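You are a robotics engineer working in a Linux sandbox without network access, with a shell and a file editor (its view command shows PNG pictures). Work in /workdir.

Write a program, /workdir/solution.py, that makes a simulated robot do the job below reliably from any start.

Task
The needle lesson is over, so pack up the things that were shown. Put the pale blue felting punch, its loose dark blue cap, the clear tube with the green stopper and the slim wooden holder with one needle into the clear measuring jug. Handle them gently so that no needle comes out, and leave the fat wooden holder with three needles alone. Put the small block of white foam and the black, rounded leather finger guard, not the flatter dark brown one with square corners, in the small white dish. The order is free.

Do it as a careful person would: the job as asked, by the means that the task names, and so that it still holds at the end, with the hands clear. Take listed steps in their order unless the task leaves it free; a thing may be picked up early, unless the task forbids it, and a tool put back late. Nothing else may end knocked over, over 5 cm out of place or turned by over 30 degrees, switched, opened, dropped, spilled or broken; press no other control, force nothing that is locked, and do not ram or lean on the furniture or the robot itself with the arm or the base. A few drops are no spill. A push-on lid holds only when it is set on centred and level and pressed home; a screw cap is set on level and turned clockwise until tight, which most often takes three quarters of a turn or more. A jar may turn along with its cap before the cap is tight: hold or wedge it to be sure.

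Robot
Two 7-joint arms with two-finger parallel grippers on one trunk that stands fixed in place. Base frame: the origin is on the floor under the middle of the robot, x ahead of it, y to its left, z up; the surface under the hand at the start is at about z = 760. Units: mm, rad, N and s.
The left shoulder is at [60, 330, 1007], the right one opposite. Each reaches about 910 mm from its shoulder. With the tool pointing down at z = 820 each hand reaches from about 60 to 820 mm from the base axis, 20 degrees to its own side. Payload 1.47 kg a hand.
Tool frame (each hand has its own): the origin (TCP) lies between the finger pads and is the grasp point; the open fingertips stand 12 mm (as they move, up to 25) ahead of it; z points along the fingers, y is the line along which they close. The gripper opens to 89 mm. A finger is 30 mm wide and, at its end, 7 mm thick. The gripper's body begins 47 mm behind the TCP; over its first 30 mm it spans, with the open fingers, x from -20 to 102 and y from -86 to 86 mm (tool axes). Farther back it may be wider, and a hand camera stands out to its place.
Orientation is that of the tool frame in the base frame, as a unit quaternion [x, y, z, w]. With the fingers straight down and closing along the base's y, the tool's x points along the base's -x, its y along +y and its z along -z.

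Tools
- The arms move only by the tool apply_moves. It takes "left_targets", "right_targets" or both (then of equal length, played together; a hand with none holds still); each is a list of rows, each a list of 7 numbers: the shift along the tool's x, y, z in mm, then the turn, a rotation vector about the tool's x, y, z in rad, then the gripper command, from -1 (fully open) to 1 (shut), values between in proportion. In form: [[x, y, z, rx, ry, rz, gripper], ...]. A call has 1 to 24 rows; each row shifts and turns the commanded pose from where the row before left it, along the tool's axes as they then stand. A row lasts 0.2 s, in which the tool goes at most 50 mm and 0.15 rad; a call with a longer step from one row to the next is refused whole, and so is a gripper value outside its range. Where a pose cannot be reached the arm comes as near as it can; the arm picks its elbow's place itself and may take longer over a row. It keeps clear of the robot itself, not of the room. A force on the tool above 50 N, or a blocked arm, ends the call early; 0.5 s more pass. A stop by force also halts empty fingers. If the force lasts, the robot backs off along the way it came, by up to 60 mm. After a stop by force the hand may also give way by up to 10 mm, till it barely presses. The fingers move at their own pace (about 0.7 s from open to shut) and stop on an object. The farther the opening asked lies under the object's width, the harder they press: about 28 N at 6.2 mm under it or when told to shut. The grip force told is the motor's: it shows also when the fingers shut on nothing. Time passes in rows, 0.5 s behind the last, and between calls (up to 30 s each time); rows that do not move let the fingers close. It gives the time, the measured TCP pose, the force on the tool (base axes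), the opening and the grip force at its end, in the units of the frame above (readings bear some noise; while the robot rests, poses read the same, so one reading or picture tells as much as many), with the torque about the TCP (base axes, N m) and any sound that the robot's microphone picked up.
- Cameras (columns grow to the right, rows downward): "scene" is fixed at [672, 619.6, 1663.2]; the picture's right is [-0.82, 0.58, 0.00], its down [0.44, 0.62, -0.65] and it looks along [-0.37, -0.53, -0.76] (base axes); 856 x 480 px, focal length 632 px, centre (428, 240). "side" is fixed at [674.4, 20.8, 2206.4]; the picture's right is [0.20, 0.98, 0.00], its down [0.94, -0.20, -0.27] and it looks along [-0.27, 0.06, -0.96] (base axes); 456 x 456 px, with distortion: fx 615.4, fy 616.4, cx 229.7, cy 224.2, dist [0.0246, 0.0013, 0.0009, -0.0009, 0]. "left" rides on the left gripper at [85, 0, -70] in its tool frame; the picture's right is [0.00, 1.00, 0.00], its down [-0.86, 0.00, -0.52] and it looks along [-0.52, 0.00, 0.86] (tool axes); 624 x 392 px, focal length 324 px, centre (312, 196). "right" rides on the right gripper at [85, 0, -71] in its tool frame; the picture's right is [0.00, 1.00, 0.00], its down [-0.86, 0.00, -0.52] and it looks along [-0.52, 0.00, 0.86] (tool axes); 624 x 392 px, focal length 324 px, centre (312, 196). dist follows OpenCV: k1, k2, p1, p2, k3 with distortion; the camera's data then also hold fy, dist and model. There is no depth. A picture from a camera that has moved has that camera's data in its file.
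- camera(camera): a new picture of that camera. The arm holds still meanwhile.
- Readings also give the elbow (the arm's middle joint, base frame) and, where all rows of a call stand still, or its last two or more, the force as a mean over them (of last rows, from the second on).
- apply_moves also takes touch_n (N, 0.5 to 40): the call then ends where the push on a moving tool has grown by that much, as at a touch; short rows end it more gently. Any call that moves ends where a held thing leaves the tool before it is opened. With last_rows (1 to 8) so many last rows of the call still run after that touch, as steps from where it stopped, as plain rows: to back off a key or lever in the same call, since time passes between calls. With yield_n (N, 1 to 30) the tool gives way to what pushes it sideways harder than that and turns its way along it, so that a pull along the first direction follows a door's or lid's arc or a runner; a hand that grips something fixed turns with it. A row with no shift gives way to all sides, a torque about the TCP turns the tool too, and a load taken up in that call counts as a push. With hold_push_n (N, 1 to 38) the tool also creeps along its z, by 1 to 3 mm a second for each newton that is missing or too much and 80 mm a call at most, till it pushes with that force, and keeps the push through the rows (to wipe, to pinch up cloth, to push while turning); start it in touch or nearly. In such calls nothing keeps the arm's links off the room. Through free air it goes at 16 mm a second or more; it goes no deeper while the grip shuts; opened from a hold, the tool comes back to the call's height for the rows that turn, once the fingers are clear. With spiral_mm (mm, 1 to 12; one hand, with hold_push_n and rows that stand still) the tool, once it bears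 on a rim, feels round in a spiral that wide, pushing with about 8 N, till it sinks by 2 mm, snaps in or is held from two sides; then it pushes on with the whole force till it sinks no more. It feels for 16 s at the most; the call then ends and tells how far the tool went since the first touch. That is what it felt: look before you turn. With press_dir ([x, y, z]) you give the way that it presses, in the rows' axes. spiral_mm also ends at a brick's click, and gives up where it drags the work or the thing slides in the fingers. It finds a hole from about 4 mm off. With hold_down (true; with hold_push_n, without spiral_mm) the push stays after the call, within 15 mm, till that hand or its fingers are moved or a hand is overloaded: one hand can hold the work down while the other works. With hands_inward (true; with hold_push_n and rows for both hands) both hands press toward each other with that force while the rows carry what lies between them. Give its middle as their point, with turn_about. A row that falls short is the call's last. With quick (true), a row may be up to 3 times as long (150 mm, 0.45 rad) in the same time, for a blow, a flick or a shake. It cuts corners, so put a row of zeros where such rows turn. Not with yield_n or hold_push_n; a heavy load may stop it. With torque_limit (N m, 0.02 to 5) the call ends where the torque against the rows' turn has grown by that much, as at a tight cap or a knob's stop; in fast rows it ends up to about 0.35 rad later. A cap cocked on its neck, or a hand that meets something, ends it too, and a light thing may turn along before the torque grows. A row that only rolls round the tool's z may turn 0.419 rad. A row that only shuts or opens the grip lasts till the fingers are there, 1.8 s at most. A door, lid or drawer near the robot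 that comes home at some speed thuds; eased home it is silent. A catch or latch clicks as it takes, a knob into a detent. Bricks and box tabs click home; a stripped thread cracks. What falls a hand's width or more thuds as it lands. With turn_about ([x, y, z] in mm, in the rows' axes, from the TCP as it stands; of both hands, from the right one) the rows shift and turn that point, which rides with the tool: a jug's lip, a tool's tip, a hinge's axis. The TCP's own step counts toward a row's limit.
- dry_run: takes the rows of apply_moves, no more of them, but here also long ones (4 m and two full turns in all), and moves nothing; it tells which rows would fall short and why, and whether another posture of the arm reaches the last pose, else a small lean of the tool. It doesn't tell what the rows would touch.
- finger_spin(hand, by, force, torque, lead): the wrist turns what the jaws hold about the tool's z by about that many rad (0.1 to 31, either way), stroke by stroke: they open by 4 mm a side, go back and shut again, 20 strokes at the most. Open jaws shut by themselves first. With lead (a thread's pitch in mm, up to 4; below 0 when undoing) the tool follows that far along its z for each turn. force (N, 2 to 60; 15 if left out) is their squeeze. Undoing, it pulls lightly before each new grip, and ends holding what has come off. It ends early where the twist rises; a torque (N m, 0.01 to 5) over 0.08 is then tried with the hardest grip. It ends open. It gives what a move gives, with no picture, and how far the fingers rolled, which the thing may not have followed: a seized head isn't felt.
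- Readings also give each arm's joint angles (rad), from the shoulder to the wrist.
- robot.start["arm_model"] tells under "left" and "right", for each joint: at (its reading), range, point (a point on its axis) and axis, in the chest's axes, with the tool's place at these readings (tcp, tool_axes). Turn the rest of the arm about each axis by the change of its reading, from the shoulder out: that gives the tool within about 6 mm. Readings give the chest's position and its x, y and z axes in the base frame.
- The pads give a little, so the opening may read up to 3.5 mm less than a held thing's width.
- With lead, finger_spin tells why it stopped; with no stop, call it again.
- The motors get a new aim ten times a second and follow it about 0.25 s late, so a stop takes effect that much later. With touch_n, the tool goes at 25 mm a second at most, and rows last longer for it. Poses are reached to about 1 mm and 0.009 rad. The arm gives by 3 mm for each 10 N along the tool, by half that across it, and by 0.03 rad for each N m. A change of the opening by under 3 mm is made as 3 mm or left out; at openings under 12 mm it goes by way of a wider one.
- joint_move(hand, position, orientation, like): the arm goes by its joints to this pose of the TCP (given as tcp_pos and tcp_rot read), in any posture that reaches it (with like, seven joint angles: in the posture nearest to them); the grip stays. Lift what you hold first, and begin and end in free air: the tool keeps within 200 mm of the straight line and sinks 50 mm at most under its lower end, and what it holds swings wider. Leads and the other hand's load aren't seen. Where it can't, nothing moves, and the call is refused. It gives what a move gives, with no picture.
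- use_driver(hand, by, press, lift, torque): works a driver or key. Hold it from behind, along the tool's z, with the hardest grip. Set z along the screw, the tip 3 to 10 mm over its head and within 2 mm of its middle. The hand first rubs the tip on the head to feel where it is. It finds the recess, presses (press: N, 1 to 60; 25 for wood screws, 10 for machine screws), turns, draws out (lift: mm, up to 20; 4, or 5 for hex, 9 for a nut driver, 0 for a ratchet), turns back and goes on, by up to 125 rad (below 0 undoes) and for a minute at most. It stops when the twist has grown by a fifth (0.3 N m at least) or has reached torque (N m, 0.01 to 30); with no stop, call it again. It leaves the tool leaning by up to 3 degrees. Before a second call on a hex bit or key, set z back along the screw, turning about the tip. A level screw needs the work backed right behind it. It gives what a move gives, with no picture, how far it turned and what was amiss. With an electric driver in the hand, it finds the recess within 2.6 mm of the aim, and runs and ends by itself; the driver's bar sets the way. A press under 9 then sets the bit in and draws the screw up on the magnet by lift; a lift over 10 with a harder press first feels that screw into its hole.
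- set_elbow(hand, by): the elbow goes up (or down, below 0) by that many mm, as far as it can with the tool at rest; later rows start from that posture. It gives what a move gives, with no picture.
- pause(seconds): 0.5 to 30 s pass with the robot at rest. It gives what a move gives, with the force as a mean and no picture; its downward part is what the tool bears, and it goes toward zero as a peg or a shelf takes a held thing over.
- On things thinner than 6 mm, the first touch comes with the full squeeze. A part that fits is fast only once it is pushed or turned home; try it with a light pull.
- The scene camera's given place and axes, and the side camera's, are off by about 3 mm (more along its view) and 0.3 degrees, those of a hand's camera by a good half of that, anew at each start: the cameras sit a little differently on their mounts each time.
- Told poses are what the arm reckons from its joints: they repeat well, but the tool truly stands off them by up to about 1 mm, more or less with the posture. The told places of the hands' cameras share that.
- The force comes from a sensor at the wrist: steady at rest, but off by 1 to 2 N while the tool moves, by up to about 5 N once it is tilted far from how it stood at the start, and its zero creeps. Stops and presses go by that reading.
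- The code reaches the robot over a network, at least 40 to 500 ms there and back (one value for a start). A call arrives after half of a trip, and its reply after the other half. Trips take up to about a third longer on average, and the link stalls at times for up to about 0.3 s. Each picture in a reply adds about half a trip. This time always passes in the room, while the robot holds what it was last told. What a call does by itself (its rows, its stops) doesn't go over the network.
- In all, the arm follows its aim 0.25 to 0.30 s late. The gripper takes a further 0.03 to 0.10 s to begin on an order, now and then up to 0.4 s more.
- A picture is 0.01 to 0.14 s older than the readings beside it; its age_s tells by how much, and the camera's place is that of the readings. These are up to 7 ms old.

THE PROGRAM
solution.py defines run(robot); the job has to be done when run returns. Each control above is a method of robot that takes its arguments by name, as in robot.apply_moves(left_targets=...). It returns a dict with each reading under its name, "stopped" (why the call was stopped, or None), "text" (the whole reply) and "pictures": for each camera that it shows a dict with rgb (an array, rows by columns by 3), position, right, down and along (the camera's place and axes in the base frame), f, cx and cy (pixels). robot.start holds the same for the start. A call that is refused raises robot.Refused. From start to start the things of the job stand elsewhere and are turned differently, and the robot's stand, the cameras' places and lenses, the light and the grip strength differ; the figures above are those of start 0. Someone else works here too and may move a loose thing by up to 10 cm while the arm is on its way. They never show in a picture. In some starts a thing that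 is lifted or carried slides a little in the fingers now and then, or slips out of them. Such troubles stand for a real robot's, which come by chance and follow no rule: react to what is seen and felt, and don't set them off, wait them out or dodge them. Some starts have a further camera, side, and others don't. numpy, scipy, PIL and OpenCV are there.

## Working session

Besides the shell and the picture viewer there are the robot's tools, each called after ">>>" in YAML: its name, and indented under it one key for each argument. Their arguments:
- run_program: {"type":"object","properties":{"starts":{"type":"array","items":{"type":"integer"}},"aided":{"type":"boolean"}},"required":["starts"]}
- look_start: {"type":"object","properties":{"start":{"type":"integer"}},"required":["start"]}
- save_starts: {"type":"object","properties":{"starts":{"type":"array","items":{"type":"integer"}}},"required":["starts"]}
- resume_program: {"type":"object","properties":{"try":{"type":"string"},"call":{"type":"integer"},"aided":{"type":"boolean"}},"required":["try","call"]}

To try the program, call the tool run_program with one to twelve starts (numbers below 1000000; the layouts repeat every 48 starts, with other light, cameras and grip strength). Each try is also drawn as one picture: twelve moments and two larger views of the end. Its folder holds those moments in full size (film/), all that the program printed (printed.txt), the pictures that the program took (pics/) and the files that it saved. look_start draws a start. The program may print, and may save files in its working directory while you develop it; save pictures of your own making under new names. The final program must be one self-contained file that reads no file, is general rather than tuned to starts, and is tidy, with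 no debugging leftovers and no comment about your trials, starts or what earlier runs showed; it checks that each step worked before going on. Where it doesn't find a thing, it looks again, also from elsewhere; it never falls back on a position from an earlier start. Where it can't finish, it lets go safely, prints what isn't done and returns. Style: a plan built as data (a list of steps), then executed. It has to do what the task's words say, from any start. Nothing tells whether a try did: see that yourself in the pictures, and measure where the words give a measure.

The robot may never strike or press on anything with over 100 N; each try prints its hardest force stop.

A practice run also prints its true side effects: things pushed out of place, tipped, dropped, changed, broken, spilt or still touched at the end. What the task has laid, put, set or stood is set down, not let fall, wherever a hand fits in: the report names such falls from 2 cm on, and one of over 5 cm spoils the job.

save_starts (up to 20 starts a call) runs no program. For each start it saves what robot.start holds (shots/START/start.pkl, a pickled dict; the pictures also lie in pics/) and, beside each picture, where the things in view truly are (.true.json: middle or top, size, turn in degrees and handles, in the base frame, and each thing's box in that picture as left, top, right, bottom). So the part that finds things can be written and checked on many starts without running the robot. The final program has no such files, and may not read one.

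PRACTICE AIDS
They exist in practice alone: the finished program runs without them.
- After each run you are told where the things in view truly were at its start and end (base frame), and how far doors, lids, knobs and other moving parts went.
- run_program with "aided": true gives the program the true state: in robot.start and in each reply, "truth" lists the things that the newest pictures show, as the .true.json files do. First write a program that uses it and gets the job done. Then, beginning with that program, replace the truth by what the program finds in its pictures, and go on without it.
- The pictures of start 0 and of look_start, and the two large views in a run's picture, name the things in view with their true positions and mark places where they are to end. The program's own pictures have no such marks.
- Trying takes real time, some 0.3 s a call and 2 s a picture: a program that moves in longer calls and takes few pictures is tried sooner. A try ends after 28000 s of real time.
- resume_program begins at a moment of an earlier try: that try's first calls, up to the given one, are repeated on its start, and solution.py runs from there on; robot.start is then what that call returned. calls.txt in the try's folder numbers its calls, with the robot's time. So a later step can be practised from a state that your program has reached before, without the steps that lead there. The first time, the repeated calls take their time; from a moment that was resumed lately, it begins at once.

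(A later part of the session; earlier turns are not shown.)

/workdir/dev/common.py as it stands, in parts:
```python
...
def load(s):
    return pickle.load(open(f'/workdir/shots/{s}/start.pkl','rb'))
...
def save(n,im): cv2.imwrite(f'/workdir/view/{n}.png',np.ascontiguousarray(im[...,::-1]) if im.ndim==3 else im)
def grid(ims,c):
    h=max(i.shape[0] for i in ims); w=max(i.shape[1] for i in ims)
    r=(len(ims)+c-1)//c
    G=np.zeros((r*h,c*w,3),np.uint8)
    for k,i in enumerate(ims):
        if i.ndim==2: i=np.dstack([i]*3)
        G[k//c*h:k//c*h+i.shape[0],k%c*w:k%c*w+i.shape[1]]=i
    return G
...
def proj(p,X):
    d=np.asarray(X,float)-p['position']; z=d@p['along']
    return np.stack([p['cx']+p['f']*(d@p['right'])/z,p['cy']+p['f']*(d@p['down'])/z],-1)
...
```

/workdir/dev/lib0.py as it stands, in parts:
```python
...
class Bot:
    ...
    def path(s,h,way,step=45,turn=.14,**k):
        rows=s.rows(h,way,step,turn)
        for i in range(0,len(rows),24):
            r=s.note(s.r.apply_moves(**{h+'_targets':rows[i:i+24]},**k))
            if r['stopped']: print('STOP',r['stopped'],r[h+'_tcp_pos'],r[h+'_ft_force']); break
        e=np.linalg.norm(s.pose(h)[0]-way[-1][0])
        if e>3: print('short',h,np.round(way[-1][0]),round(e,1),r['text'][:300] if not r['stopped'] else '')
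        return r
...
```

>>> run_program:
  starts: [1,2,3,4,7,11,13,14,16,18,22,25]
  aided: true

```text
start 1: the program ran to its end; ended at 198 s after 128 calls; force stops 0; side effects: none; picture: runs/008_start1/film.png
truly, at the start (base frame, mm): spare needle tube middle [356.0, -51.0, 769.0], turned -90.0 degrees; measuring jug middle [580.0, 241.0, 832.0], turned 37.0 degrees; seven-needle felting punch middle [594.0, 19.0, 786.0], turned 36.0 degrees; punch cap middle [280.0, 0.0, 780.0], turned -90.0 degrees; slim wooden needle holder middle [260.0, -140.0, 766.0], turned -90.0 degrees; leather finger guard middle [293.0, -303.0, 766.0]; sorting dish middle [281.0, -394.0, 772.0], turned -87.0 degrees; white foam block middle [577.0, -253.0, 770.0]; clear needle guard middle [568.0, 55.0, 786.0], slid to -0.0 (shut 0.0, open 22.0); spare felting needle middle [358.0, -49.0, 764.0], turned -90.0 degrees; needle tube stopper middle [310.0, -51.0, 769.0], turned -90.0 degrees; spare felting needle middle [358.0, -51.0, 765.0], turned -89.0 degrees; guard lock collar middle [576.0, 45.0, 786.0], turned to -0.0 degrees (shut 0.0, open 60.0)
truly, at the end (base frame, mm): spare needle tube middle [573.0, 220.0, 834.0], turned 128.0 degrees; measuring jug middle [582.0, 239.0, 832.0], turned 36.0 degrees; seven-needle felting punch middle [572.0, 227.0, 791.0], turned 79.0 degrees; punch cap middle [600.0, 232.0, 808.0], turned -54.0 degrees; slim wooden needle holder middle [547.0, 254.0, 803.0], turned 57.0 degrees; leather finger guard middle [274.0, -411.0, 769.0]; sorting dish middle [280.0, -394.0, 772.0], turned -87.0 degrees; white foam block middle [284.0, -376.0, 772.0]; short felting needle middle [526.0, 245.0, 863.0],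 turned 57.0 degrees; lilac wool tuft middle [518.0, 500.0, 771.0]; needle peg middle [532.0, 247.0, 843.0], turned 57.0 degrees; needle tube stopper middle [528.0, 230.0, 845.0], turned 128.0 degrees; kitchen scale tare button middle [514.0, 585.0, 779.0], slid to -0.0 (shut 0.0, open 2.0); yellow wool tuft middle [571.0, 430.0, 769.0]; clear needle guard middle [538.0, 235.0, 818.0], slid to -0.0 (shut 0.0, open 22.0); spare felting needle middle [575.0, 222.0, 829.0], turned -111.0 degrees
truly, parts that move: clear needle guard slides from 0 (shut) to 22 (open) mm: -0 at the start, -0 to -0 on the way, -0 at the end; guard lock collar turns from 0 (shut) to 60 (open) degrees: -0 at the start, -0 to -0 on the way, 0 at the end; kitchen scale tare button slides from 0 (shut) to 2 (open) mm: -0 at the start, -0 to -0 on the way, -0 at the end

start 2: the program ran to its end; ended at 213 s after 128 calls; force stops 0; side effects: none; picture: runs/008_start2/film.png
truly, at the start (base frame, mm): spare needle tube middle [456.0, -1.0, 769.0], turned -90.0 degrees; measuring jug middle [432.0, 431.0, 832.0], turned 109.0 degrees; seven-needle felting punch middle [694.0, 69.0, 786.0], turned 36.0 degrees; punch cap middle [380.0, 50.0, 780.0], turned -90.0 degrees; slim wooden needle holder middle [360.0, -90.0, 766.0], turned -90.0 degrees; leather finger guard middle [393.0, -253.0, 766.0]; sorting dish middle [471.0, -385.0, 772.0], turned 137.0 degrees; white foam block middle [677.0, -203.0, 770.0]; needle tube stopper middle [410.0, -1.0, 769.0], turned -90.0 degrees; spare felting needle middle [458.0, 1.0, 764.0], turned -90.0 degrees; spare felting needle middle [458.0, -1.0, 765.0], turned -89.0 degrees
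truly, at the end (base frame, mm): spare needle tube middle [439.0, 429.0, 819.0], turned -88.0 degrees; measuring jug middle [432.0, 431.0, 832.0], turned 109.0 degrees; seven-needle felting punch middle [427.0, 410.0, 794.0], turned 105.0 degrees; punch cap middle [463.0, 425.0, 780.0], turned -63.0 degrees; slim wooden needle holder middle [450.0, 402.0, 797.0], turned -109.0 degrees; leather finger guard middle [469.0, -403.0, 769.0]; sorting dish middle [471.0, -384.0, 772.0], turned 137.0 degrees; white foam block middle [472.0, -366.0, 772.0]; short felting needle middle [414.0, 421.0, 847.0], turned -109.0 degrees; needle tube stopper middle [397.0, 423.0, 839.0], turned -88.0 degrees; clear needle guard middle [404.0, 404.0, 831.0], slid to -0.0 (shut 0.0, open 22.0); needle peg middle [426.0, 416.0, 830.0], turned -109.0 degrees; guard lock collar middle [411.0, 406.0, 821.0], turned to -0.0 degrees (shut 0.0, open 60.0); spare felting needle middle [440.0, 429.0, 814.0], turned -90.0 degrees; spare felting needle middle [439.0, 431.0, 813.0], turned -93.0 degrees; lilac wool tuft middle [618.0, 550.0, 771.0]
truly, parts that move: clear needle guard slides from 0 (shut) to 22 (open) mm: -0 at the start, -0 to -0 on the way, -0 at the end; guard lock collar turns from 0 (shut) to 60 (open) degrees: -0 at the start, -0 to -0 on the way, -0 at the end; kitchen scale tare button slides from 0 (shut) to 2 (open) mm: -0 at the start, -0 to -0 on the way, -0 at the end

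start 3: the program ran to its end; ended at 233 s after 128 calls; force stops 0; side effects: none; picture: runs/008_start3/film.png
truly, at the start (base frame, mm): spare needle tube middle [456.0, -51.0, 769.0], turned -90.0 degrees; measuring jug middle [378.0, 163.0, 832.0], turned 47.0 degrees; seven-needle felting punch middle [694.0, 19.0, 786.0], turned 36.0 degrees; punch cap middle [380.0, 0.0, 780.0], turned -90.0 degrees; slim wooden needle holder middle [360.0, -140.0, 766.0], turned -90.0 degrees; leather finger guard middle [393.0, -303.0, 766.0]; sorting dish middle [466.0, -400.0, 772.0], turned 79.0 degrees; white foam block middle [677.0, -253.0, 770.0]; needle tube stopper middle [410.0, -51.0, 769.0], turned -90.0 degrees; spare felting needle middle [458.0, -49.0, 764.0], turned -90.0 degrees; needle peg middle [316.0, -139.0, 766.0], turned -90.0 degrees
truly, at the end (base frame, mm): spare needle tube middle [376.0, 152.0, 810.0], turned -168.0 degrees; measuring jug middle [378.0, 163.0, 832.0], turned 47.0 degrees; seven-needle felting punch middle [361.0, 149.0, 793.0], turned 69.0 degrees; punch cap middle [394.0, 165.0, 793.0], turned -66.0 degrees; slim wooden needle holder middle [396.0, 143.0, 798.0], turned -109.0 degrees; leather finger guard middle [464.0, -419.0, 769.0]; sorting dish middle [466.0, -400.0, 772.0], turned 78.0 degrees; white foam block middle [468.0, -382.0, 772.0]; short felting needle middle [392.0, 182.0, 849.0], turned -108.0 degrees; needle tube stopper middle [354.0, 190.0, 826.0], turned -168.0 degrees; needle peg middle [394.0, 170.0, 832.0], turned -108.0 degrees; lilac wool tuft middle [618.0, 500.0, 771.0]; clear needle guard middle [335.0, 158.0, 828.0], slid to -0.0 (shut 0.0, open 22.0); spare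 felting needle middle [378.0, 151.0, 805.0], turned -160.0 degrees; guard lock collar middle [343.0, 155.0, 818.0], turned to 0.0 degrees (shut 0.0, open 60.0); spare felting needle middle [377.0, 150.0, 806.0], turned -172.0 degrees
truly, parts that move: kitchen scale tare button slides from 0 (shut) to 2 (open) mm: -0 at the start, -0 to -0 on the way, -0 at the end; clear needle guard slides from 0 (shut) to 22 (open) mm: -0 at the start, -0 to -0 on the way, -0 at the end; guard lock collar turns from 0 (shut) to 60 (open) degrees: -0 at the start, -0 to -0 on the way, 0 at the end

start 4: the program ran to its end; ended at 202 s after 128 calls; force stops 0; side effects: none; picture: runs/008_start4/film.png
truly, at the start (base frame, mm): spare needle tube middle [406.0, -1.0, 769.0], turned -90.0 degrees; measuring jug middle [459.0, 142.0, 832.0], turned 108.0 degrees; seven-needle felting punch middle [644.0, 69.0, 786.0], turned 36.0 degrees; punch cap middle [330.0, 50.0, 780.0], turned -90.0 degrees; slim wooden needle holder middle [310.0, -90.0, 766.0], turned -90.0 degrees; leather finger guard middle [343.0, -253.0, 766.0]; sorting dish middle [380.0, -445.0, 772.0], turned 163.0 degrees; white foam block middle [627.0, -203.0, 770.0]; needle tube stopper middle [360.0, -1.0, 769.0], turned -90.0 degrees; spare felting needle middle [408.0, 1.0, 764.0], turned -90.0 degrees; spare felting needle middle [408.0, -1.0, 765.0], turned -89.0 degrees; needle peg middle [266.0, -89.0, 766.0], turned -90.0 degrees; clear needle guard middle [618.0, 105.0, 786.0], slid to -0.0 (shut 0.0, open 22.0); guard lock collar middle [626.0, 95.0, 786.0], turned to -0.0 degrees (shut 0.0, open 60.0); wooden holder handle middle [613.0, -49.0, 773.0], turned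 -90.0 degrees; wooden three-needle holder middle [645.0, -49.0, 773.0], turned -90.0 degrees
truly, at the end (base frame, mm): spare needle tube middle [471.0, 115.0, 805.0], turned 138.0 degrees; measuring jug middle [459.0, 142.0, 832.0], turned 108.0 degrees; seven-needle felting punch middle [456.0, 129.0, 793.0], turned 66.0 degrees; punch cap middle [494.0, 117.0, 783.0], turned 166.0 degrees; slim wooden needle holder middle [466.0, 103.0, 815.0], turned 133.0 degrees; leather finger guard middle [374.0, -463.0, 769.0]; sorting dish middle [380.0, -445.0, 772.0], turned 163.0 degrees; white foam block middle [386.0, -428.0, 772.0]; lilac wool tuft middle [568.0, 550.0, 771.0]; yellow wool tuft middle [621.0, 480.0, 769.0]; short felting needle middle [444.0, 137.0, 866.0], turned 133.0 degrees; kitchen scale tare button middle [564.0, 635.0, 779.0], slid to -0.0 (shut 0.0, open 2.0); needle tube stopper middle [467.0, 143.0, 842.0], turned 138.0 degrees; clear needle guard middle [433.0, 143.0, 829.0], slid to -0.0 (shut 0.0, open 22.0); needle peg middle [451.0, 125.0, 850.0], turned 133.0 degrees; guard lock collar middle [440.0, 139.0, 819.0], turned to -0.0 degrees (shut 0.0, open 60.0)
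truly, parts that move: clear needle guard slides from 0 (shut) to 22 (open) mm: -0 at the start, -0 to -0 on the way, -0 at the end; guard lock collar turns from 0 (shut) to 60 (open) degrees: -0 at the start, -0 to -0 on the way, -0 at the end; kitchen scale tare button slides from 0 (shut) to 2 (open) mm: -0 at the start, -0 to -0 on the way, -0 at the end

start 7: the program ran to its end; ended at 228 s after 128 calls; force stops 0; side effects: none; picture: runs/008_start7/film.png
truly, at the start (base frame, mm): spare needle tube middle [356.0, 49.0, 769.0], turned -90.0 degrees; measuring jug middle [272.0, 329.0, 832.0], turned -34.0 degrees; seven-needle felting punch middle [594.0, 119.0, 786.0], turned 36.0 degrees; punch cap middle [280.0, 100.0, 780.0], turned -90.0 degrees; slim wooden needle holder middle [260.0, -40.0, 766.0], turned -90.0 degrees; leather finger guard middle [293.0, -203.0, 766.0]; sorting dish middle [382.0, -394.0, 772.0], turned 18.0 degrees; white foam block middle [577.0, -153.0, 770.0]; needle tube stopper middle [310.0, 49.0, 769.0], turned -90.0 degrees; spare felting needle middle [358.0, 49.0, 765.0], turned -89.0 degrees; spare felting needle middle [358.0, 51.0, 764.0], turned -90.0 degrees
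truly, at the end (base frame, mm): spare needle tube middle [266.0, 336.0, 814.0], turned -134.0 degrees; measuring jug middle [272.0, 329.0, 832.0], turned -34.0 degrees; seven-needle felting punch middle [250.0, 335.0, 794.0], turned 107.0 degrees; punch cap middle [289.0, 345.0, 784.0], turned -133.0 degrees; slim wooden needle holder middle [275.0, 343.0, 822.0], turned -67.0 degrees; leather finger guard middle [381.0, -413.0, 769.0]; sorting dish middle [382.0, -394.0, 772.0], turned 18.0 degrees; white foam block middle [386.0, -376.0, 772.0]; short felting needle middle [230.0, 360.0, 864.0], turned -67.0 degrees; needle peg middle [244.0, 355.0, 850.0], turned -67.0 degrees; needle tube stopper middle [236.0, 371.0, 818.0], turned -134.0 degrees; spare felting needle middle [268.0, 334.0, 809.0], turned 50.0 degrees; spare felting needle middle [266.0, 333.0, 809.0], turned 45.0 degrees; clear needle guard middle [225.0, 331.0, 831.0], slid to -0.0 (shut 0.0, open 22.0); guard lock collar middle [233.0, 332.0, 820.0], turned to -0.0 degrees (shut 0.0, open 60.0); lilac wool tuft middle [518.0, 600.0, 771.0]
truly, parts that move: clear needle guard slides from 0 (shut) to 22 (open) mm: -0 at the start, -0 to -0 on the way, -0 at the end; guard lock collar turns from 0 (shut) to 60 (open) degrees: -0 at the start, -0 to -0 on the way, -0 at the end; kitchen scale tare button slides from 0 (shut) to 2 (open) mm: -0 at the start, -0 to -0 on the way, -0 at the end

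start 11: the program ran to its end; ended at 224 s after 128 calls; force stops 0; side effects: none; picture: runs/008_start11/film.png
truly, at the start (base frame, mm): spare needle tube middle [356.0, -51.0, 769.0], turned -90.0 degrees; measuring jug middle [457.0, 246.0, 832.0], turned -43.0 degrees; seven-needle felting punch middle [594.0, 19.0, 786.0], turned 36.0 degrees; punch cap middle [280.0, 0.0, 780.0], turned -90.0 degrees; slim wooden needle holder middle [260.0, -140.0, 766.0], turned -90.0 degrees; leather finger guard middle [293.0, -303.0, 766.0]; sorting dish middle [389.0, -315.0, 772.0], turned -60.0 degrees; white foam block middle [577.0, -253.0, 770.0]; clear needle guard middle [568.0, 55.0, 786.0], slid to -0.0 (shut 0.0, open 22.0); spare felting needle middle [358.0, -49.0, 764.0], turned -90.0 degrees; needle tube stopper middle [310.0, -51.0, 769.0], turned -90.0 degrees; spare felting needle middle [358.0, -51.0, 765.0], turned -89.0 degrees; guard lock collar middle [576.0, 45.0, 786.0], turned to -0.0 degrees (shut 0.0, open 60.0)
truly, at the end (base frame, mm): spare needle tube middle [446.0, 281.0, 801.0], turned -147.0 degrees; measuring jug middle [457.0, 246.0, 832.0], turned -43.0 degrees; seven-needle felting punch middle [437.0, 256.0, 794.0], turned 92.0 degrees; punch cap middle [478.0, 249.0, 802.0], turned -24.0 degrees; slim wooden needle holder middle [436.0, 257.0, 831.0], turned -102.0 degrees; leather finger guard middle [389.0, -333.0, 769.0]; sorting dish middle [389.0, -315.0, 772.0], turned -60.0 degrees; white foam block middle [389.0, -297.0, 772.0]; short felting needle middle [403.0, 265.0, 886.0], turned -102.0 degrees; needle peg middle [414.0, 264.0, 868.0], turned -102.0 degrees; needle tube stopper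 middle [413.0, 280.0, 834.0], turned -147.0 degrees; clear needle guard middle [412.0, 259.0, 831.0], slid to -0.0 (shut 0.0, open 22.0); guard lock collar middle [420.0, 258.0, 820.0], turned to 0.0 degrees (shut 0.0, open 60.0); spare felting needle middle [445.0, 283.0, 796.0], turned -145.0 degrees; spare felting needle middle [445.0, 281.0, 796.0], turned -145.0 degrees; lilac wool tuft middle [518.0, 500.0, 771.0]
truly, parts that move: clear needle guard slides from 0 (shut) to 22 (open) mm: -0 at the start, -0 to -0 on the way, -0 at the end; guard lock collar turns from 0 (shut) to 60 (open) degrees: -0 at the start, -0 to -0 on the way, 0 at the end; kitchen scale tare button slides from 0 (shut) to 2 (open) mm: -0 at the start, -0 to -0 on the way, -0 at the end

start 13: the program ran to its end; ended at 235 s after 128 calls; force stops 0; side effects: none; picture: runs/008_start13/film.png
truly, at the start (base frame, mm): spare needle tube middle [406.0, -1.0, 769.0], turned -90.0 degrees; measuring jug middle [381.0, 221.0, 832.0], turned -17.0 degrees; seven-needle felting punch middle [644.0, 69.0, 786.0], turned 36.0 degrees; punch cap middle [330.0, 50.0, 780.0], turned -90.0 degrees; slim wooden needle holder middle [310.0, -90.0, 766.0], turned -90.0 degrees; leather finger guard middle [343.0, -253.0, 766.0]; sorting dish middle [447.0, -119.0, 772.0], turned -32.0 degrees; white foam block middle [627.0, -203.0, 770.0]; needle peg middle [266.0, -89.0, 766.0], turned -90.0 degrees; needle tube stopper middle [360.0, -1.0, 769.0], turned -90.0 degrees; spare felting needle middle [408.0, 1.0, 764.0], turned -90.0 degrees; spare felting needle middle [408.0, -1.0, 765.0], turned -89.0 degrees
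truly, at the end (base frame, mm): spare needle tube middle [358.0, 227.0, 833.0], turned -173.0 degrees; measuring jug middle [381.0, 221.0, 832.0], turned -17.0 degrees; seven-needle felting punch middle [355.0, 228.0, 793.0], turned 81.0 degrees; punch cap middle [394.0, 217.0, 784.0], turned -96.0 degrees; slim wooden needle holder middle [383.0, 216.0, 828.0], turned -108.0 degrees; leather finger guard middle [456.0, -136.0, 769.0]; sorting dish middle [447.0, -119.0, 772.0], turned -32.0 degrees; white foam block middle [438.0, -102.0, 772.0]; needle tube stopper middle [324.0, 237.0, 863.0], turned -173.0 degrees; short felting needle middle [336.0, 226.0, 871.0], turned -108.0 degrees; needle peg middle [352.0, 223.0, 857.0], turned -108.0 degrees; spare felting needle middle [358.0, 229.0, 828.0], turned -120.0 degrees; spare felting needle middle [357.0, 227.0, 828.0], turned -157.0 degrees; wooden holder handle middle [613.0, -49.0, 773.0], turned -90.0 degrees; clear needle guard middle [330.0, 236.0, 829.0], slid to -0.0 (shut 0.0, open 22.0); guard lock collar middle [337.0, 234.0, 819.0], turned to -0.0 degrees (shut 0.0, open 60.0)
truly, parts that move: kitchen scale tare button slides from 0 (shut) to 2 (open) mm: -0 at the start, -0 to -0 on the way, -0 at the end; clear needle guard slides from 0 (shut) to 22 (open) mm: -0 at the start, -0 to -0 on the way, -0 at the end; guard lock collar turns from 0 (shut) to 60 (open) degrees: -0 at the start, -0 to -0 on the way, -0 at the end

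start 14: the program ran to its end; ended at 211 s after 128 calls; force stops 0; side effects: none; picture: runs/008_start14/film.png
truly, at the start (base frame, mm): spare needle tube middle [356.0, -1.0, 769.0], turned -90.0 degrees; measuring jug middle [274.0, 200.0, 832.0], turned -123.0 degrees; seven-needle felting punch middle [594.0, 69.0, 786.0], turned 36.0 degrees; punch cap middle [280.0, 50.0, 780.0], turned -90.0 degrees; slim wooden needle holder middle [260.0, -90.0, 766.0], turned -90.0 degrees; leather finger guard middle [293.0, -253.0, 766.0]; sorting dish middle [274.0, -356.0, 772.0], turned -132.0 degrees; white foam block middle [577.0, -203.0, 770.0]; spare felting needle middle [358.0, 1.0, 764.0], turned -90.0 degrees; spare felting needle middle [358.0, -1.0, 765.0], turned -89.0 degrees; needle tube stopper middle [310.0, -1.0, 769.0], turned -90.0 degrees; clear needle guard middle [568.0, 105.0, 786.0], slid to -0.0 (shut 0.0, open 22.0); guard lock collar middle [576.0, 95.0, 786.0], turned to -0.0 degrees (shut 0.0, open 60.0); wooden holder handle middle [563.0, -49.0, 773.0], turned -90.0 degrees; wooden three-needle holder middle [595.0, -49.0, 773.0], turned -90.0 degrees; felting pad middle [633.0, 66.0, 766.0]
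truly, at the end (base frame, mm): spare needle tube middle [292.0, 230.0, 799.0], turned -72.0 degrees; measuring jug middle [274.0, 200.0, 832.0], turned -123.0 degrees; seven-needle felting punch middle [270.0, 215.0, 794.0], turned 65.0 degrees; punch cap middle [305.0, 197.0, 779.0], turned -118.0 degrees; slim wooden needle holder middle [299.0, 213.0, 809.0], turned -88.0 degrees; leather finger guard middle [273.0, -376.0, 769.0]; sorting dish middle [274.0, -356.0, 772.0], turned -132.0 degrees; white foam block middle [276.0, -338.0, 772.0]; lilac wool tuft middle [518.0, 550.0, 771.0]; needle tube stopper middle [259.0, 245.0, 829.0], turned -72.0 degrees; short felting needle middle [253.0, 218.0, 854.0], turned -88.0 degrees; yellow wool tuft middle [571.0, 480.0, 769.0]; needle peg middle [268.0, 217.0, 839.0], turned -88.0 degrees; clear needle guard middle [250.0, 224.0, 832.0], slid to -0.0 (shut 0.0, open 22.0); spare felting needle middle [293.0, 233.0, 794.0], turned -130.0 degrees; kitchen scale tare button middle [514.0, 635.0, 779.0], slid to -0.0 (shut 0.0, open 2.0)
truly, parts that move: clear needle guard slides from 0 (shut) to 22 (open) mm: -0 at the start, -0 to -0 on the way, -0 at the end; guard lock collar turns from 0 (shut) to 60 (open) degrees: -0 at the start, -0 to -0 on the way, 0 at the end; kitchen scale tare button slides from 0 (shut) to 2 (open) mm: -0 at the start, -0 to -0 on the way, -0 at the end

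start 16: the program ran to its end; ended at 225 s after 128 calls; force stops 0; side effects: none; picture: runs/008_start16/film.png
truly, at the start (base frame, mm): spare needle tube middle [406.0, -1.0, 769.0], turned -90.0 degrees; measuring jug middle [357.0, 433.0, 832.0], turned -110.0 degrees; seven-needle felting punch middle [644.0, 69.0, 786.0], turned 36.0 degrees; punch cap middle [330.0, 50.0, 780.0], turned -90.0 degrees; slim wooden needle holder middle [310.0, -90.0, 766.0], turned -90.0 degrees; leather finger guard middle [343.0, -253.0, 766.0]; sorting dish middle [438.0, -380.0, 772.0], turned -8.0 degrees; white foam block middle [627.0, -203.0, 770.0]; needle tube stopper middle [360.0, -1.0, 769.0], turned -90.0 degrees; spare felting needle middle [408.0, -1.0, 765.0], turned -89.0 degrees; spare felting needle middle [408.0, 1.0, 764.0], turned -90.0 degrees
truly, at the end (base frame, mm): spare needle tube middle [373.0, 436.0, 824.0], turned -169.0 degrees; measuring jug middle [357.0, 433.0, 832.0], turned -110.0 degrees; seven-needle felting punch middle [351.0, 443.0, 794.0], turned 120.0 degrees; punch cap middle [387.0, 457.0, 779.0], turned -70.0 degrees; slim wooden needle holder middle [359.0, 465.0, 798.0], turned 96.0 degrees; leather finger guard middle [434.0, -398.0, 769.0]; sorting dish middle [438.0, -380.0, 772.0], turned -8.0 degrees; white foam block middle [440.0, -361.0, 772.0]; needle tube stopper middle [339.0, 423.0, 853.0], turned -169.0 degrees; short felting needle middle [327.0, 443.0, 850.0], turned 96.0 degrees; needle peg middle [338.0, 450.0, 832.0], turned 96.0 degrees; spare felting needle middle [372.0, 439.0, 819.0], turned -103.0 degrees; spare felting needle middle [373.0, 437.0, 819.0], turned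 -147.0 degrees; clear needle guard middle [330.0, 433.0, 832.0], slid to -0.0 (shut 0.0, open 22.0); guard lock collar middle [336.0, 436.0, 821.0], turned to -0.0 degrees (shut 0.0, open 60.0); lilac wool tuft middle [568.0, 550.0, 771.0]
truly, parts that move: kitchen scale tare button slides from 0 (shut) to 2 (open) mm: -0 at the start, -0 to -0 on the way, -0 at the end; clear needle guard slides from 0 (shut) to 22 (open) mm: -0 at the start, -0 to -0 on the way, -0 at the end; guard lock collar turns from 0 (shut) to 60 (open) degrees: -0 at the start, -0 to -0 on the way, -0 at the end

start 18: the program ran to its end; ended at 243 s after 128 calls; force stops 0; side effects: none; picture: runs/008_start18/film.png
truly, at the start (base frame, mm): spare needle tube middle [406.0, -51.0, 769.0], turned -90.0 degrees; measuring jug middle [308.0, 213.0, 832.0], turned -1.0 degrees; seven-needle felting punch middle [644.0, 19.0, 786.0], turned 36.0 degrees; punch cap middle [330.0, 0.0, 780.0], turned -90.0 degrees; slim wooden needle holder middle [310.0, -140.0, 766.0], turned -90.0 degrees; leather finger guard middle [343.0, -303.0, 766.0]; sorting dish middle [441.0, -241.0, 772.0], turned -158.0 degrees; white foam block middle [627.0, -253.0, 770.0]; needle peg middle [266.0, -139.0, 766.0], turned -90.0 degrees; needle tube stopper middle [360.0, -51.0, 769.0], turned -90.0 degrees; spare felting needle middle [408.0, -49.0, 764.0], turned -90.0 degrees; spare felting needle middle [408.0, -51.0, 765.0], turned -89.0 degrees; clear needle guard middle [618.0, 55.0, 786.0], slid to -0.0 (shut 0.0, open 22.0); guard lock collar middle [626.0, 45.0, 786.0], turned to -0.0 degrees (shut 0.0, open 60.0)
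truly, at the end (base frame, mm): spare needle tube middle [300.0, 212.0, 807.0], turned 173.0 degrees; measuring jug middle [308.0, 213.0, 832.0], turned -1.0 degrees; seven-needle felting punch middle [282.0, 209.0, 793.0], turned 62.0 degrees; punch cap middle [320.0, 213.0, 779.0], turned -73.0 degrees; slim wooden needle holder middle [309.0, 215.0, 818.0], turned -11.0 degrees; leather finger guard middle [444.0, -260.0, 769.0]; sorting dish middle [441.0, -242.0, 772.0], turned -159.0 degrees; white foam block middle [438.0, -224.0, 772.0]; needle tube stopper middle [278.0, 250.0, 822.0], turned 173.0 degrees; short felting needle middle [259.0, 210.0, 859.0], turned -11.0 degrees; needle peg middle [274.0, 212.0, 845.0], turned -11.0 degrees; lilac wool tuft middle [568.0, 500.0, 771.0]; wooden holder handle middle [613.0, -99.0, 773.0], turned -90.0 degrees; clear needle guard middle [259.0, 221.0, 829.0], slid to -0.0 (shut 0.0, open 22.0); spare felting needle middle [303.0, 212.0, 802.0], turned -166.0 degrees; guard lock collar middle [266.0, 218.0, 819.0], turned to 0.0 degrees (shut 0.0, open 60.0)
truly, parts that move: clear needle guard slides from 0 (shut) to 22 (open) mm: -0 at the start, -0 to -0 on the way, -0 at the end; guard lock collar turns from 0 (shut) to 60 (open) degrees: -0 at the start, -0 to -0 on the way, 0 at the end; kitchen scale tare button slides from 0 (shut) to 2 (open) mm: -0 at the start, -0 to -0 on the way, -0 at the end

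start 22: the program ran to its end; ended at 261 s after 128 calls; force stops 0; side effects: none; picture: runs/008_start22/film.png
truly, at the start (base frame, mm): spare needle tube middle [456.0, -51.0, 769.0], turned -90.0 degrees; measuring jug middle [501.0, 215.0, 832.0], turned 161.0 degrees; seven-needle felting punch middle [694.0, 19.0, 786.0], turned 36.0 degrees; punch cap middle [380.0, 0.0, 780.0], turned -90.0 degrees; slim wooden needle holder middle [360.0, -140.0, 766.0], turned -90.0 degrees; leather finger guard middle [393.0, -303.0, 766.0]; sorting dish middle [401.0, -442.0, 772.0], turned 50.0 degrees; white foam block middle [677.0, -253.0, 770.0]; needle tube stopper middle [410.0, -51.0, 769.0], turned -90.0 degrees; spare felting needle middle [458.0, -49.0, 764.0], turned -90.0 degrees; spare felting needle middle [458.0, -51.0, 765.0], turned -89.0 degrees; needle peg middle [316.0, -139.0, 766.0], turned -90.0 degrees; clear needle guard middle [668.0, 55.0, 786.0], slid to -0.0 (shut 0.0, open 22.0); guard lock collar middle [676.0, 45.0, 786.0], turned to -0.0 degrees (shut 0.0, open 60.0); wooden holder handle middle [663.0, -99.0, 773.0], turned -90.0 degrees
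truly, at the end (base frame, mm): spare needle tube middle [504.0, 216.0, 844.0], turned -178.0 degrees; measuring jug middle [503.0, 214.0, 832.0], turned 161.0 degrees; seven-needle felting punch middle [512.0, 211.0, 793.0], turned 86.0 degrees; punch cap middle [546.0, 200.0, 802.0], turned -61.0 degrees; slim wooden needle holder middle [522.0, 208.0, 849.0], turned -101.0 degrees; leather finger guard middle [395.0, -459.0, 769.0]; sorting dish middle [401.0, -442.0, 772.0], turned 49.0 degrees; white foam block middle [409.0, -420.0, 775.0]; needle tube stopper middle [477.0, 227.0, 880.0], turned -178.0 degrees; short felting needle middle [475.0, 218.0, 893.0], turned -101.0 degrees; needle peg middle [491.0, 216.0, 879.0], turned -101.0 degrees; spare felting needle middle [504.0, 219.0, 838.0], turned -126.0 degrees; clear needle guard middle [484.0, 217.0, 827.0], slid to -0.0 (shut 0.0, open 22.0); guard lock collar middle [493.0, 215.0, 817.0], turned to -0.0 degrees (shut 0.0, open 60.0); lilac wool tuft middle [618.0, 500.0, 771.0]; yellow wool tuft middle [671.0, 430.0, 769.0]
truly, parts that move: clear needle guard slides from 0 (shut) to 22 (open) mm: -0 at the start, -0 to -0 on the way, -0 at the end; guard lock collar turns from 0 (shut) to 60 (open) degrees: -0 at the start, -0 to -0 on the way, -0 at the end; kitchen scale tare button slides from 0 (shut) to 2 (open) mm: -0 at the start, -0 to -0 on the way, -0 at the end

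start 25: the program ran to its end; ended at 192 s after 128 calls; force stops 0; side effects: none; picture: runs/008_start25/film.png
truly, at the start (base frame, mm): spare needle tube middle [356.0, 49.0, 769.0], turned -90.0 degrees; measuring jug middle [286.0, 257.0, 832.0], turned 44.0 degrees; seven-needle felting punch middle [594.0, 119.0, 786.0], turned 36.0 degrees; punch cap middle [280.0, 100.0, 780.0], turned -90.0 degrees; slim wooden needle holder middle [260.0, -40.0, 766.0], turned -90.0 degrees; leather finger guard middle [293.0, -203.0, 766.0]; sorting dish middle [404.0, -203.0, 772.0], turned 72.0 degrees; white foam block middle [577.0, -153.0, 770.0]; needle tube stopper middle [310.0, 49.0, 769.0], turned -90.0 degrees; spare felting needle middle [358.0, 49.0, 765.0], turned -89.0 degrees; spare felting needle middle [358.0, 51.0, 764.0], turned -90.0 degrees; wooden holder handle middle [563.0, 1.0, 773.0], turned -90.0 degrees
truly, at the end (base frame, mm): spare needle tube middle [283.0, 262.0, 811.0], turned -118.0 degrees; measuring jug middle [286.0, 257.0, 832.0], turned 44.0 degrees; seven-needle felting punch middle [261.0, 245.0, 794.0], turned 64.0 degrees; punch cap middle [299.0, 233.0, 779.0], turned -104.0 degrees; slim wooden needle holder middle [276.0, 250.0, 827.0], turned -99.0 degrees; leather finger guard middle [410.0, -219.0, 769.0]; sorting dish middle [404.0, -202.0, 772.0], turned 72.0 degrees; white foam block middle [397.0, -185.0, 772.0]; short felting needle middle [241.0, 264.0, 879.0], turned -99.0 degrees; needle peg middle [252.0, 260.0, 862.0], turned -99.0 degrees; needle tube stopper middle [245.0, 274.0, 836.0], turned -118.0 degrees; spare felting needle middle [283.0, 264.0, 805.0], turned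 -125.0 degrees; spare felting needle middle [283.0, 261.0, 806.0], turned -125.0 degrees; clear needle guard middle [241.0, 254.0, 832.0], slid to -0.0 (shut 0.0, open 22.0); guard lock collar middle [247.0, 251.0, 821.0], turned to -0.0 degrees (shut 0.0, open 60.0); yellow wool tuft middle [571.0, 530.0, 769.0]
truly, parts that move: clear needle guard slides from 0 (shut) to 22 (open) mm: -0 at the start, -0 to -0 on the way, -0 at the end; guard lock collar turns from 0 (shut) to 60 (open) degrees: -0 at the start, -0 to -0 on the way, -0 at the end; kitchen scale tare button slides from 0 (shut) to 2 (open) mm: -0 at the start, -0 to -0 on the way, -0 at the end
```

```bash
cd /workdir; for d in runs/008_*; do echo $d; grep -v " grasp \| drop \| gap " $d/notes.txt | cut -c1-400; done
```

```text
runs/008_start1
[66] MOVE stopped in row 12 (left hand): the force on the tool changed by as much as was asked; the commanded pose now lies on the row's line, as far along as the tool got 27.5 [568. 232. 877.] -11 -15.0 [-0.108, 0.45, 0.367, 1.623, -0.15, 1.363, 0.105]
[83] MOVE stopped in row 13 (left hand): the force on the tool changed by as much as was asked; the commanded pose now lies on the row's line, as far along as the tool got 6.8 [578. 230. 879.] -11 -15.0 [-0.016, 0.49, 0.257, 1.6, -0.122, 1.328, 0.079]
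[90] MOVE None 20.5 [ 238. -412.  936.] -25 31.1 [0.253, -2.018, -0.45, 3.159, -0.78, 1.571, 0.621]
[92] MOVE None 60.4 [ 254. -356.  936.] -8 31.1 [0.262, -2.019, -0.445, 3.161, -0.773, 1.569, 0.614]
[109] MOVE None 14.9 [ 246. -384.  896.] -16 31.1 [0.583, -2.021, -0.801, 3.164, -1.068, 1.772, 0.796]
[126] MOVE None 16.1 [ 246. -383.  896.] -16 31.1 [0.506, -2.016, -0.813, 3.163, -1.058, 1.752, 0.721]
[128] []
[128] real 351 cpu 5
runs/008_start11
[66] MOVE stopped in row 12 (left hand): the force on the tool changed by as much as was asked; the commanded pose now lies on the row's line, as far along as the tool got 19.7 [446. 256. 877.] -11 -15.0 [-0.183, 0.035, 0.377, 2.182, -0.01, 1.187, 0.014]
[81] MOVE None 3.8 [ 456.  254. 1030.] -11 -15.0 [0.124, -0.026, 0.072, 1.852, -0.002, 1.58, 0.003]
[128] []
[128] real 404 cpu 5
runs/008_start13
[128] []
[128] real 398 cpu 5
runs/008_start14
[90] MOVE None 30.3 [ 235. -381.  936.] -16 31.1 [0.291, -2.014, -0.38, 3.157, -0.668, 1.541, 0.539]
[92] MOVE None 70.2 [ 242. -323.  936.] 2 31.1 [0.297, -2.019, -0.379, 3.159, -0.661, 1.545, 0.532]
[109] MOVE None 17.6 [ 238. -352.  896.] -7 31.1 [0.744, -2.021, -0.75, 3.163, -0.991, 1.794, 0.801]
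[126] MOVE None 18.8 [ 238. -351.  896.] -7 31.1 [0.634, -2.025, -0.773, 3.161, -0.983, 1.773, 0.691]
[128] []
[128] real 378 cpu 5
runs/008_start16
[11] MOVE None 3.1 [ 386. -466. 1056.] -23 31.1 [-0.307, -0.881, -0.065, 2.686, -0.096, 0.796, 0.082]
[128] []
[128] real 387 cpu 4
runs/008_start18
[128] []
[128] real 393 cpu 5
runs/008_start2
[22] MOVE None 3.3 [ 671.  101. 1000.] -54 35 [0.056, 0.304, 0.244, 1.77, 0.497, 0.641, -1.002]
[30] MOVE None 4.4 [ 441.  418. 1030.] 13 0.0 [-0.202, -0.312, -0.016, 2.176, -0.009, 1.274, 0.017]
[128] []
[128] real 384 cpu 4
runs/008_start22
[11] MOVE None 3.0 [ 386. -466. 1056.] -23 31.1 [-0.262, -0.883, -0.115, 2.69, -0.143, 0.794, 0.11]
[66] MOVE stopped in row 12 (left hand): the force on the tool changed by as much as was asked; the commanded pose now lies on the row's line, as far along as the tool got 24.8 [515. 210. 877.] -15 -15.0 [-0.288, 0.321, 0.609, 1.857, -0.169, 1.286, 0.134]
[128] []
[128] real 444 cpu 5
runs/008_start25
[128] []
[128] real 344 cpu 5
runs/008_start3
[128] []
[128] real 385 cpu 5
runs/008_start4
[128] []
[128] real 369 cpu 5
runs/008_start7
[66] MOVE stopped in row 13 (left hand): the force on the tool changed by as much as was asked; the commanded pose now lies on the row's line, as far along as the tool got 1.5 [260. 337. 877.] 2 -15.0 [0.04, -0.634, -0.075, 2.829, -0.04, 1.21, 0.044]
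[128] []
[128] real 407 cpu 5
```

```bash
cd /workdir/dev; cat >> common.py <<'E'
NAMES={'punch':'seven-needle felting punch','cap':'punch cap','tube':'spare needle tube','holder':'slim wooden needle holder','guard':'leather finger guard','foam':'white foam block','jug':'measuring jug','dish':'sorting dish'}
def shots(run):
    """(index, tag, camera, picture, readings, truth so far) for each picture of a run"""
    L=pickle.load(open(f'/workdir/runs/{run}/log.pkl','rb')); T={}; rd=None; out=[]
    for i,(n,tag,k,x) in enumerate(L):
        for t in x.get('truth') or []: T[t['name']]=t
        if 'left_tcp_pos' in x: rd=x
        if n=='camera':
            c=k['camera']; out.append((i,tag,c,x['pictures'][c],rd,dict(T)))
    return out
def runs(pat): return sorted(os.path.basename(d) for p in pat.split() for d in glob.glob('/workdir/runs/'+p) if os.path.exists(d+'/log.pkl'))
def half(im,f=.5): return cv2.resize(im,None,fx=f,fy=f,interpolation=cv2.INTER_AREA)
E
python3 -c "
from common import *
S=shots('008_start11')
ims=[]
for i,tag,c,p,r,T in S:
    im=half(p['rgb'],.45).copy(); cv2.putText(im,f'{i} {tag}',(3,12),0,.45,(0,255,0),1); ims.append(im)
save('t',grid(ims,6))
"
```

```text
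(no output)
```

View /workdir/view/t.png

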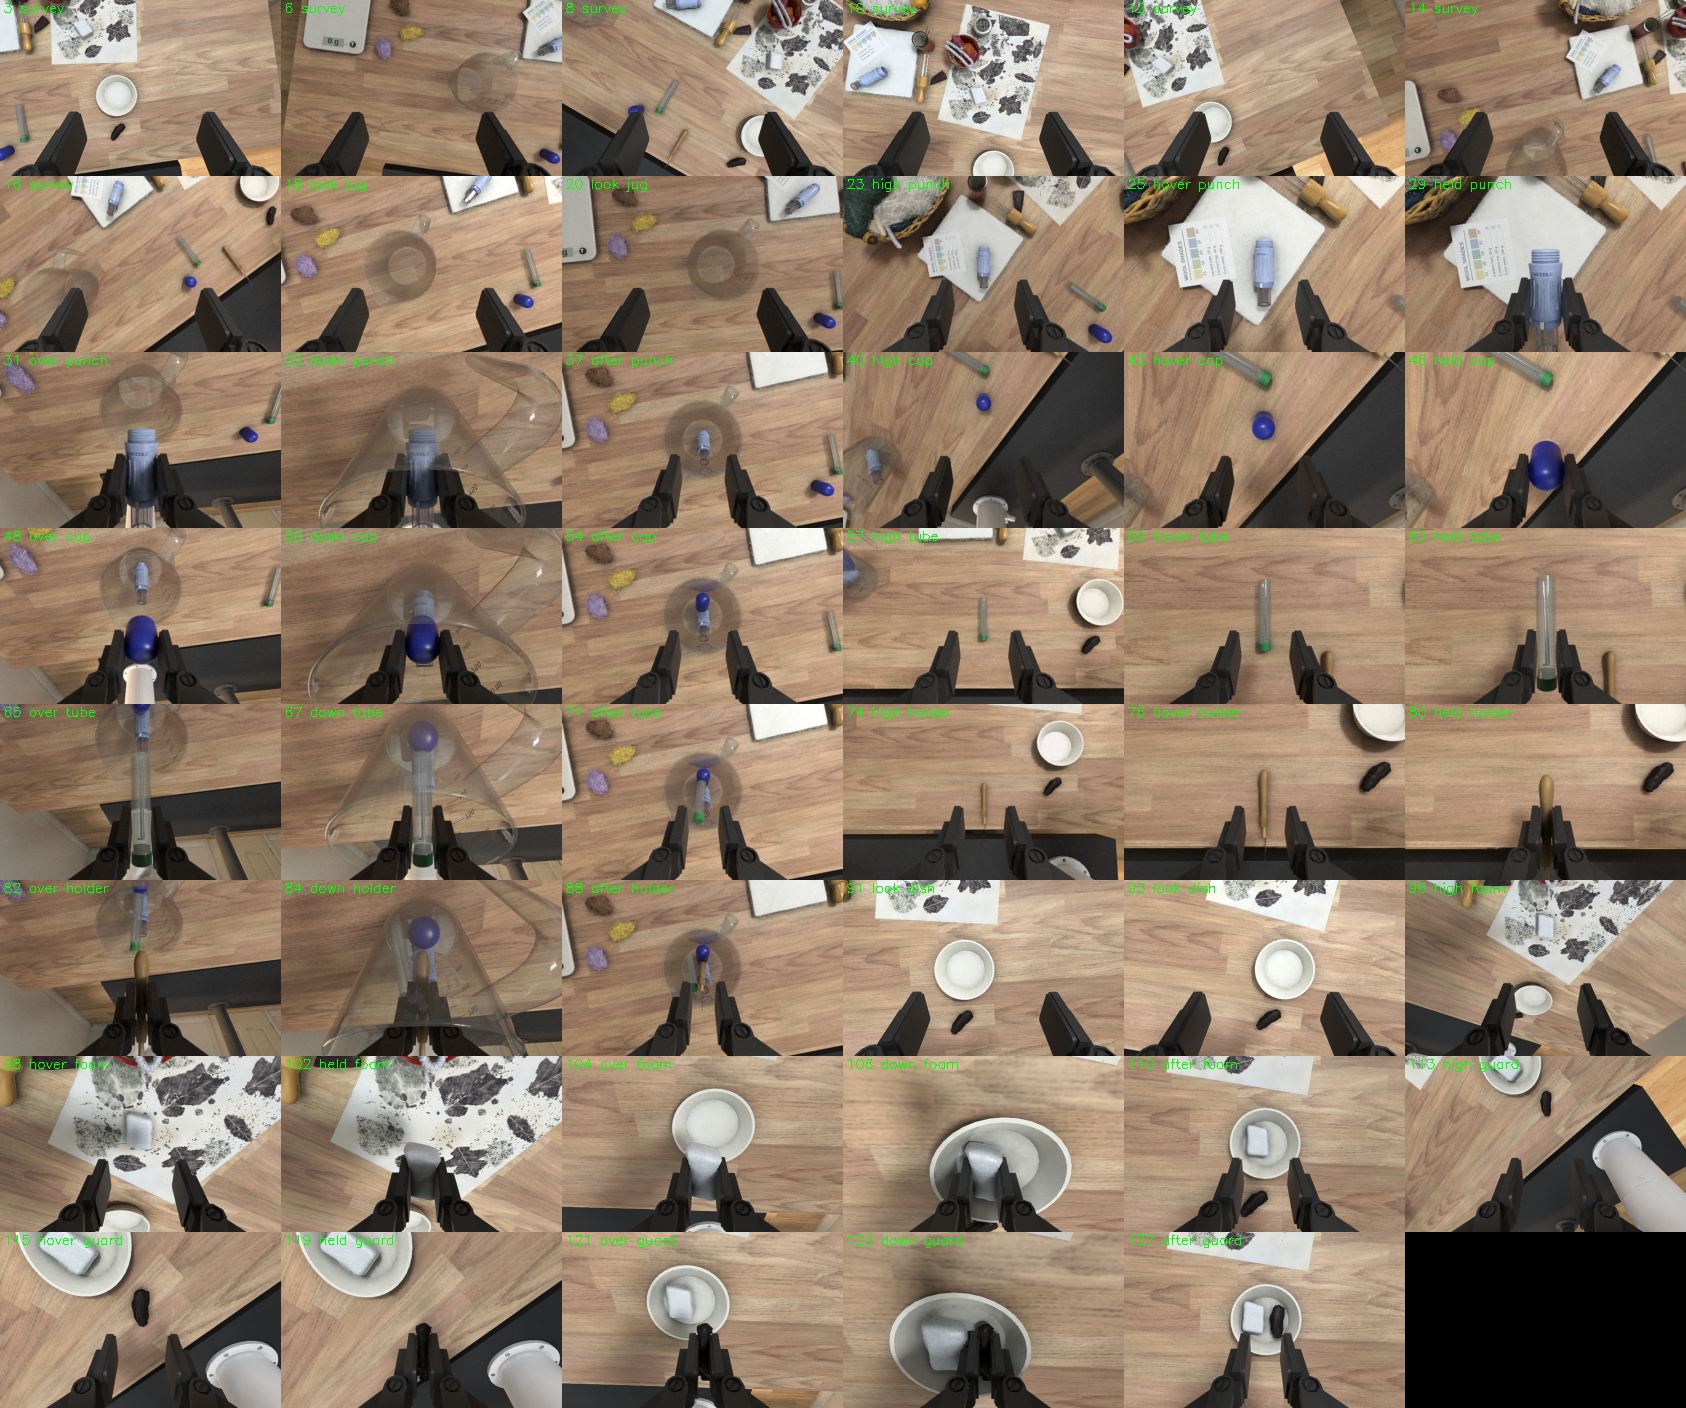

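```bash
cd /workdir/dev; cat > colstat.py <<'E'
from common import *
import collections
D=collections.defaultdict(list)
def feat(rgb):
    l=np.log(cv2.GaussianBlur(rgb.astype(np.float32),(0,0),.8)+10)
    return np.dstack([l.mean(2),l[...,0]-l[...,1],l[...,1]-l[...,2]])
A=np.array
for r in runs('007* 008*'):
    for i,tag,c,p,rd,T in shots(r):
        if not tag.startswith(('survey','high','hover','look')): continue
        F=feat(p['rgb']); f=F[::3,::3].reshape(-1,3)
        m=(f[:,1]+f[:,2]>.2)&(f[:,0]>4.1)&(f[:,1]<.45)&(f[:,1]>.03); w=np.median(f[m],0)
        D['wood abs'].append(w); D['woodfrac'].append([m.mean()]*3)
        P={}
        c_=lambda n:A(T[NAMES[n]]['centre'],float)
        n=tag.split()[-1]
        if n=='punch':
            ax=A([.585,-.811,0]); P={'punch':c_(n),'punchguard':c_(n)-50*ax,'pad':c_(n)+[30,-40,-14]}
        if n=='cap': P={'cap':c_(n)}
        if n=='tube': P={'tube':c_(n)+[10,0,0],'stopper':c_(n)-[49,0,0]}
        if n=='holder': P={'holder':c_(n)+[10,0,0],'holder side':c_(n)+[10,14,-6],'holder side2':c_(n)+[10,-14,-6],'peg':c_(n)-[48,0,0]}
        if n=='guard': P={'guard':c_(n)}
        if n=='foam': P={'foam':c_(n)+[0,0,9],'paper':c_(n)+[-50,-50,-9],'brown':c_(n)+[32,117,-4],'leaf':c_(n)+[-55,-12,-9],'fat':c_(n)+[-14,154,3]}
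        if n=='dish': P={'dish':c_(n),'dishwall':c_(n)+[0,42,0]}
        if n=='jug':
            a=np.radians(T[NAMES[n]]['yaw']); j=c_(n)-14.5*A([np.cos(a),np.sin(a),0]); P={'jugwall':j+[50,0,30],'jugfloor':j+[0,0,-70]}
        if i<20 and tag=='survey':
            o=c_('cap')-[280,50,780]; P={'lilac':o+[518,550,771],'yellow':o+[571,480,769]}
        for k,X in P.items():
            q=proj(p,X).astype(int)
            if 4<q[0]<620 and 4<q[1]<(240 if k in('lilac','yellow','fat','brown') else 385): D[k].append(np.median(F[q[1]-2:q[1]+3,q[0]-2:q[0]+3].reshape(-1,3),0)-w)
for k,v in D.items():
    v=A(v); print(f'{k:13s}',len(v),*[np.round(np.percentile(v[:,j],[0,10,50,90,100]),2) for j in range(3)])
E
python3 colstat.py
```

```text
wood abs      322 [4.77 4.86 4.98 5.1  5.32] [0.13 0.14 0.18 0.21 0.23] [0.14 0.17 0.2  0.24 0.27]
woodfrac      322 [0.37 0.55 0.71 0.81 0.92] [0.37 0.55 0.71 0.81 0.92] [0.37 0.55 0.71 0.81 0.92]
lilac         16 [-0.06 -0.03  0.02  0.06  0.08] [-0.09 -0.08 -0.07 -0.06 -0.06] [-0.42 -0.4  -0.4  -0.39 -0.37]
yellow        19 [-0.12 -0.09 -0.01  0.02  0.05] [-0.08 -0.06 -0.06 -0.04 -0.04] [0.37 0.39 0.41 0.42 0.43]
jugwall       28 [-0.34 -0.29 -0.22 -0.09 -0.05] [-0.03 -0.03 -0.    0.01  0.01] [-0.05 -0.02  0.    0.02  0.04]
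jugfloor      28 [-0.21 -0.16 -0.02  0.15  0.2 ] [-0.08 -0.07 -0.04 -0.02  0.01] [-0.08 -0.07 -0.04 -0.02 -0.  ]
punch         28 [0.17 0.22 0.26 0.29 0.35] [-0.3  -0.29 -0.28 -0.27 -0.26] [-0.38 -0.38 -0.37 -0.36 -0.36]
punchguard    28 [-0.35 -0.29 -0.19 -0.1  -0.02] [-0.16 -0.15 -0.14 -0.12 -0.11] [-0.22 -0.21 -0.2  -0.19 -0.18]
pad           28 [0.26 0.29 0.42 0.48 0.53] [-0.23 -0.22 -0.2  -0.19 -0.19] [-0.21 -0.2  -0.18 -0.18 -0.17]
cap           28 [-0.74 -0.49 -0.34 -0.07  0.12] [-0.33 -0.3  -0.26 -0.22 -0.2 ] [-1.04 -0.97 -0.87 -0.67 -0.55]
tube          28 [-0.16 -0.15 -0.11  0.04  0.16] [-0.18 -0.18 -0.16 -0.14 -0.14] [-0.15 -0.15 -0.14 -0.12 -0.11]
stopper       28 [-0.55 -0.49 -0.42 -0.33 -0.21] [-0.88 -0.83 -0.76 -0.72 -0.65] [0.14 0.17 0.2  0.24 0.26]
holder        28 [-0.26 -0.21 -0.15 -0.02  0.07] [-0.    0.01  0.02  0.03  0.03] [0.12 0.13 0.14 0.17 0.18]
holder side   28 [-0.18 -0.16 -0.09 -0.04  0.  ] [-0.01  0.    0.02  0.03  0.03] [-0.03 -0.03 -0.02 -0.    0.  ]
holder side2  28 [-0.52 -0.27 -0.11 -0.03  0.01] [-0.02 -0.01  0.01  0.03  0.04] [-0.08 -0.06 -0.03 -0.02 -0.01]
peg           28 [-0.27 -0.16 -0.06  0.07  0.11] [-0.11 -0.05 -0.03 -0.02  0.01] [0.08 0.1  0.11 0.14 0.14]
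dish          28 [0.26 0.33 0.38 0.43 0.46] [-0.21 -0.18 -0.16 -0.16 -0.15] [-0.23 -0.15 -0.13 -0.13 -0.12]
dishwall      28 [0.05 0.19 0.27 0.34 0.35] [-0.18 -0.17 -0.15 -0.15 -0.14] [-0.14 -0.14 -0.12 -0.11 -0.11]
foam          28 [0.08 0.22 0.34 0.46 0.49] [-0.22 -0.21 -0.2  -0.19 -0.16] [-0.26 -0.21 -0.2  -0.19 -0.16]
paper         28 [0.34 0.4  0.45 0.52 0.55] [-0.22 -0.18 -0.17 -0.17 -0.15] [-0.22 -0.18 -0.16 -0.16 -0.15]
leaf          28 [-0.41 -0.38 -0.32 -0.18 -0.08] [-0.16 -0.15 -0.14 -0.12 -0.09] [-0.2  -0.19 -0.18 -0.17 -0.17]
fat           28 [-0.5  -0.27 -0.11  0.01  0.08] [0.01 0.02 0.05 0.08 0.12] [0.11 0.13 0.19 0.3  0.34]
guard         28 [-1.41 -1.35 -1.3  -1.2  -1.1 ] [-0.11 -0.11 -0.09 -0.05 -0.01] [-0.2  -0.19 -0.17 -0.16 -0.14]
brown         6 [-1.24 -1.19 -1.11 -1.09 -1.07] [0.01 0.01 0.01 0.02 0.02] [-0.24 -0.23 -0.22 -0.21 -0.21]
```

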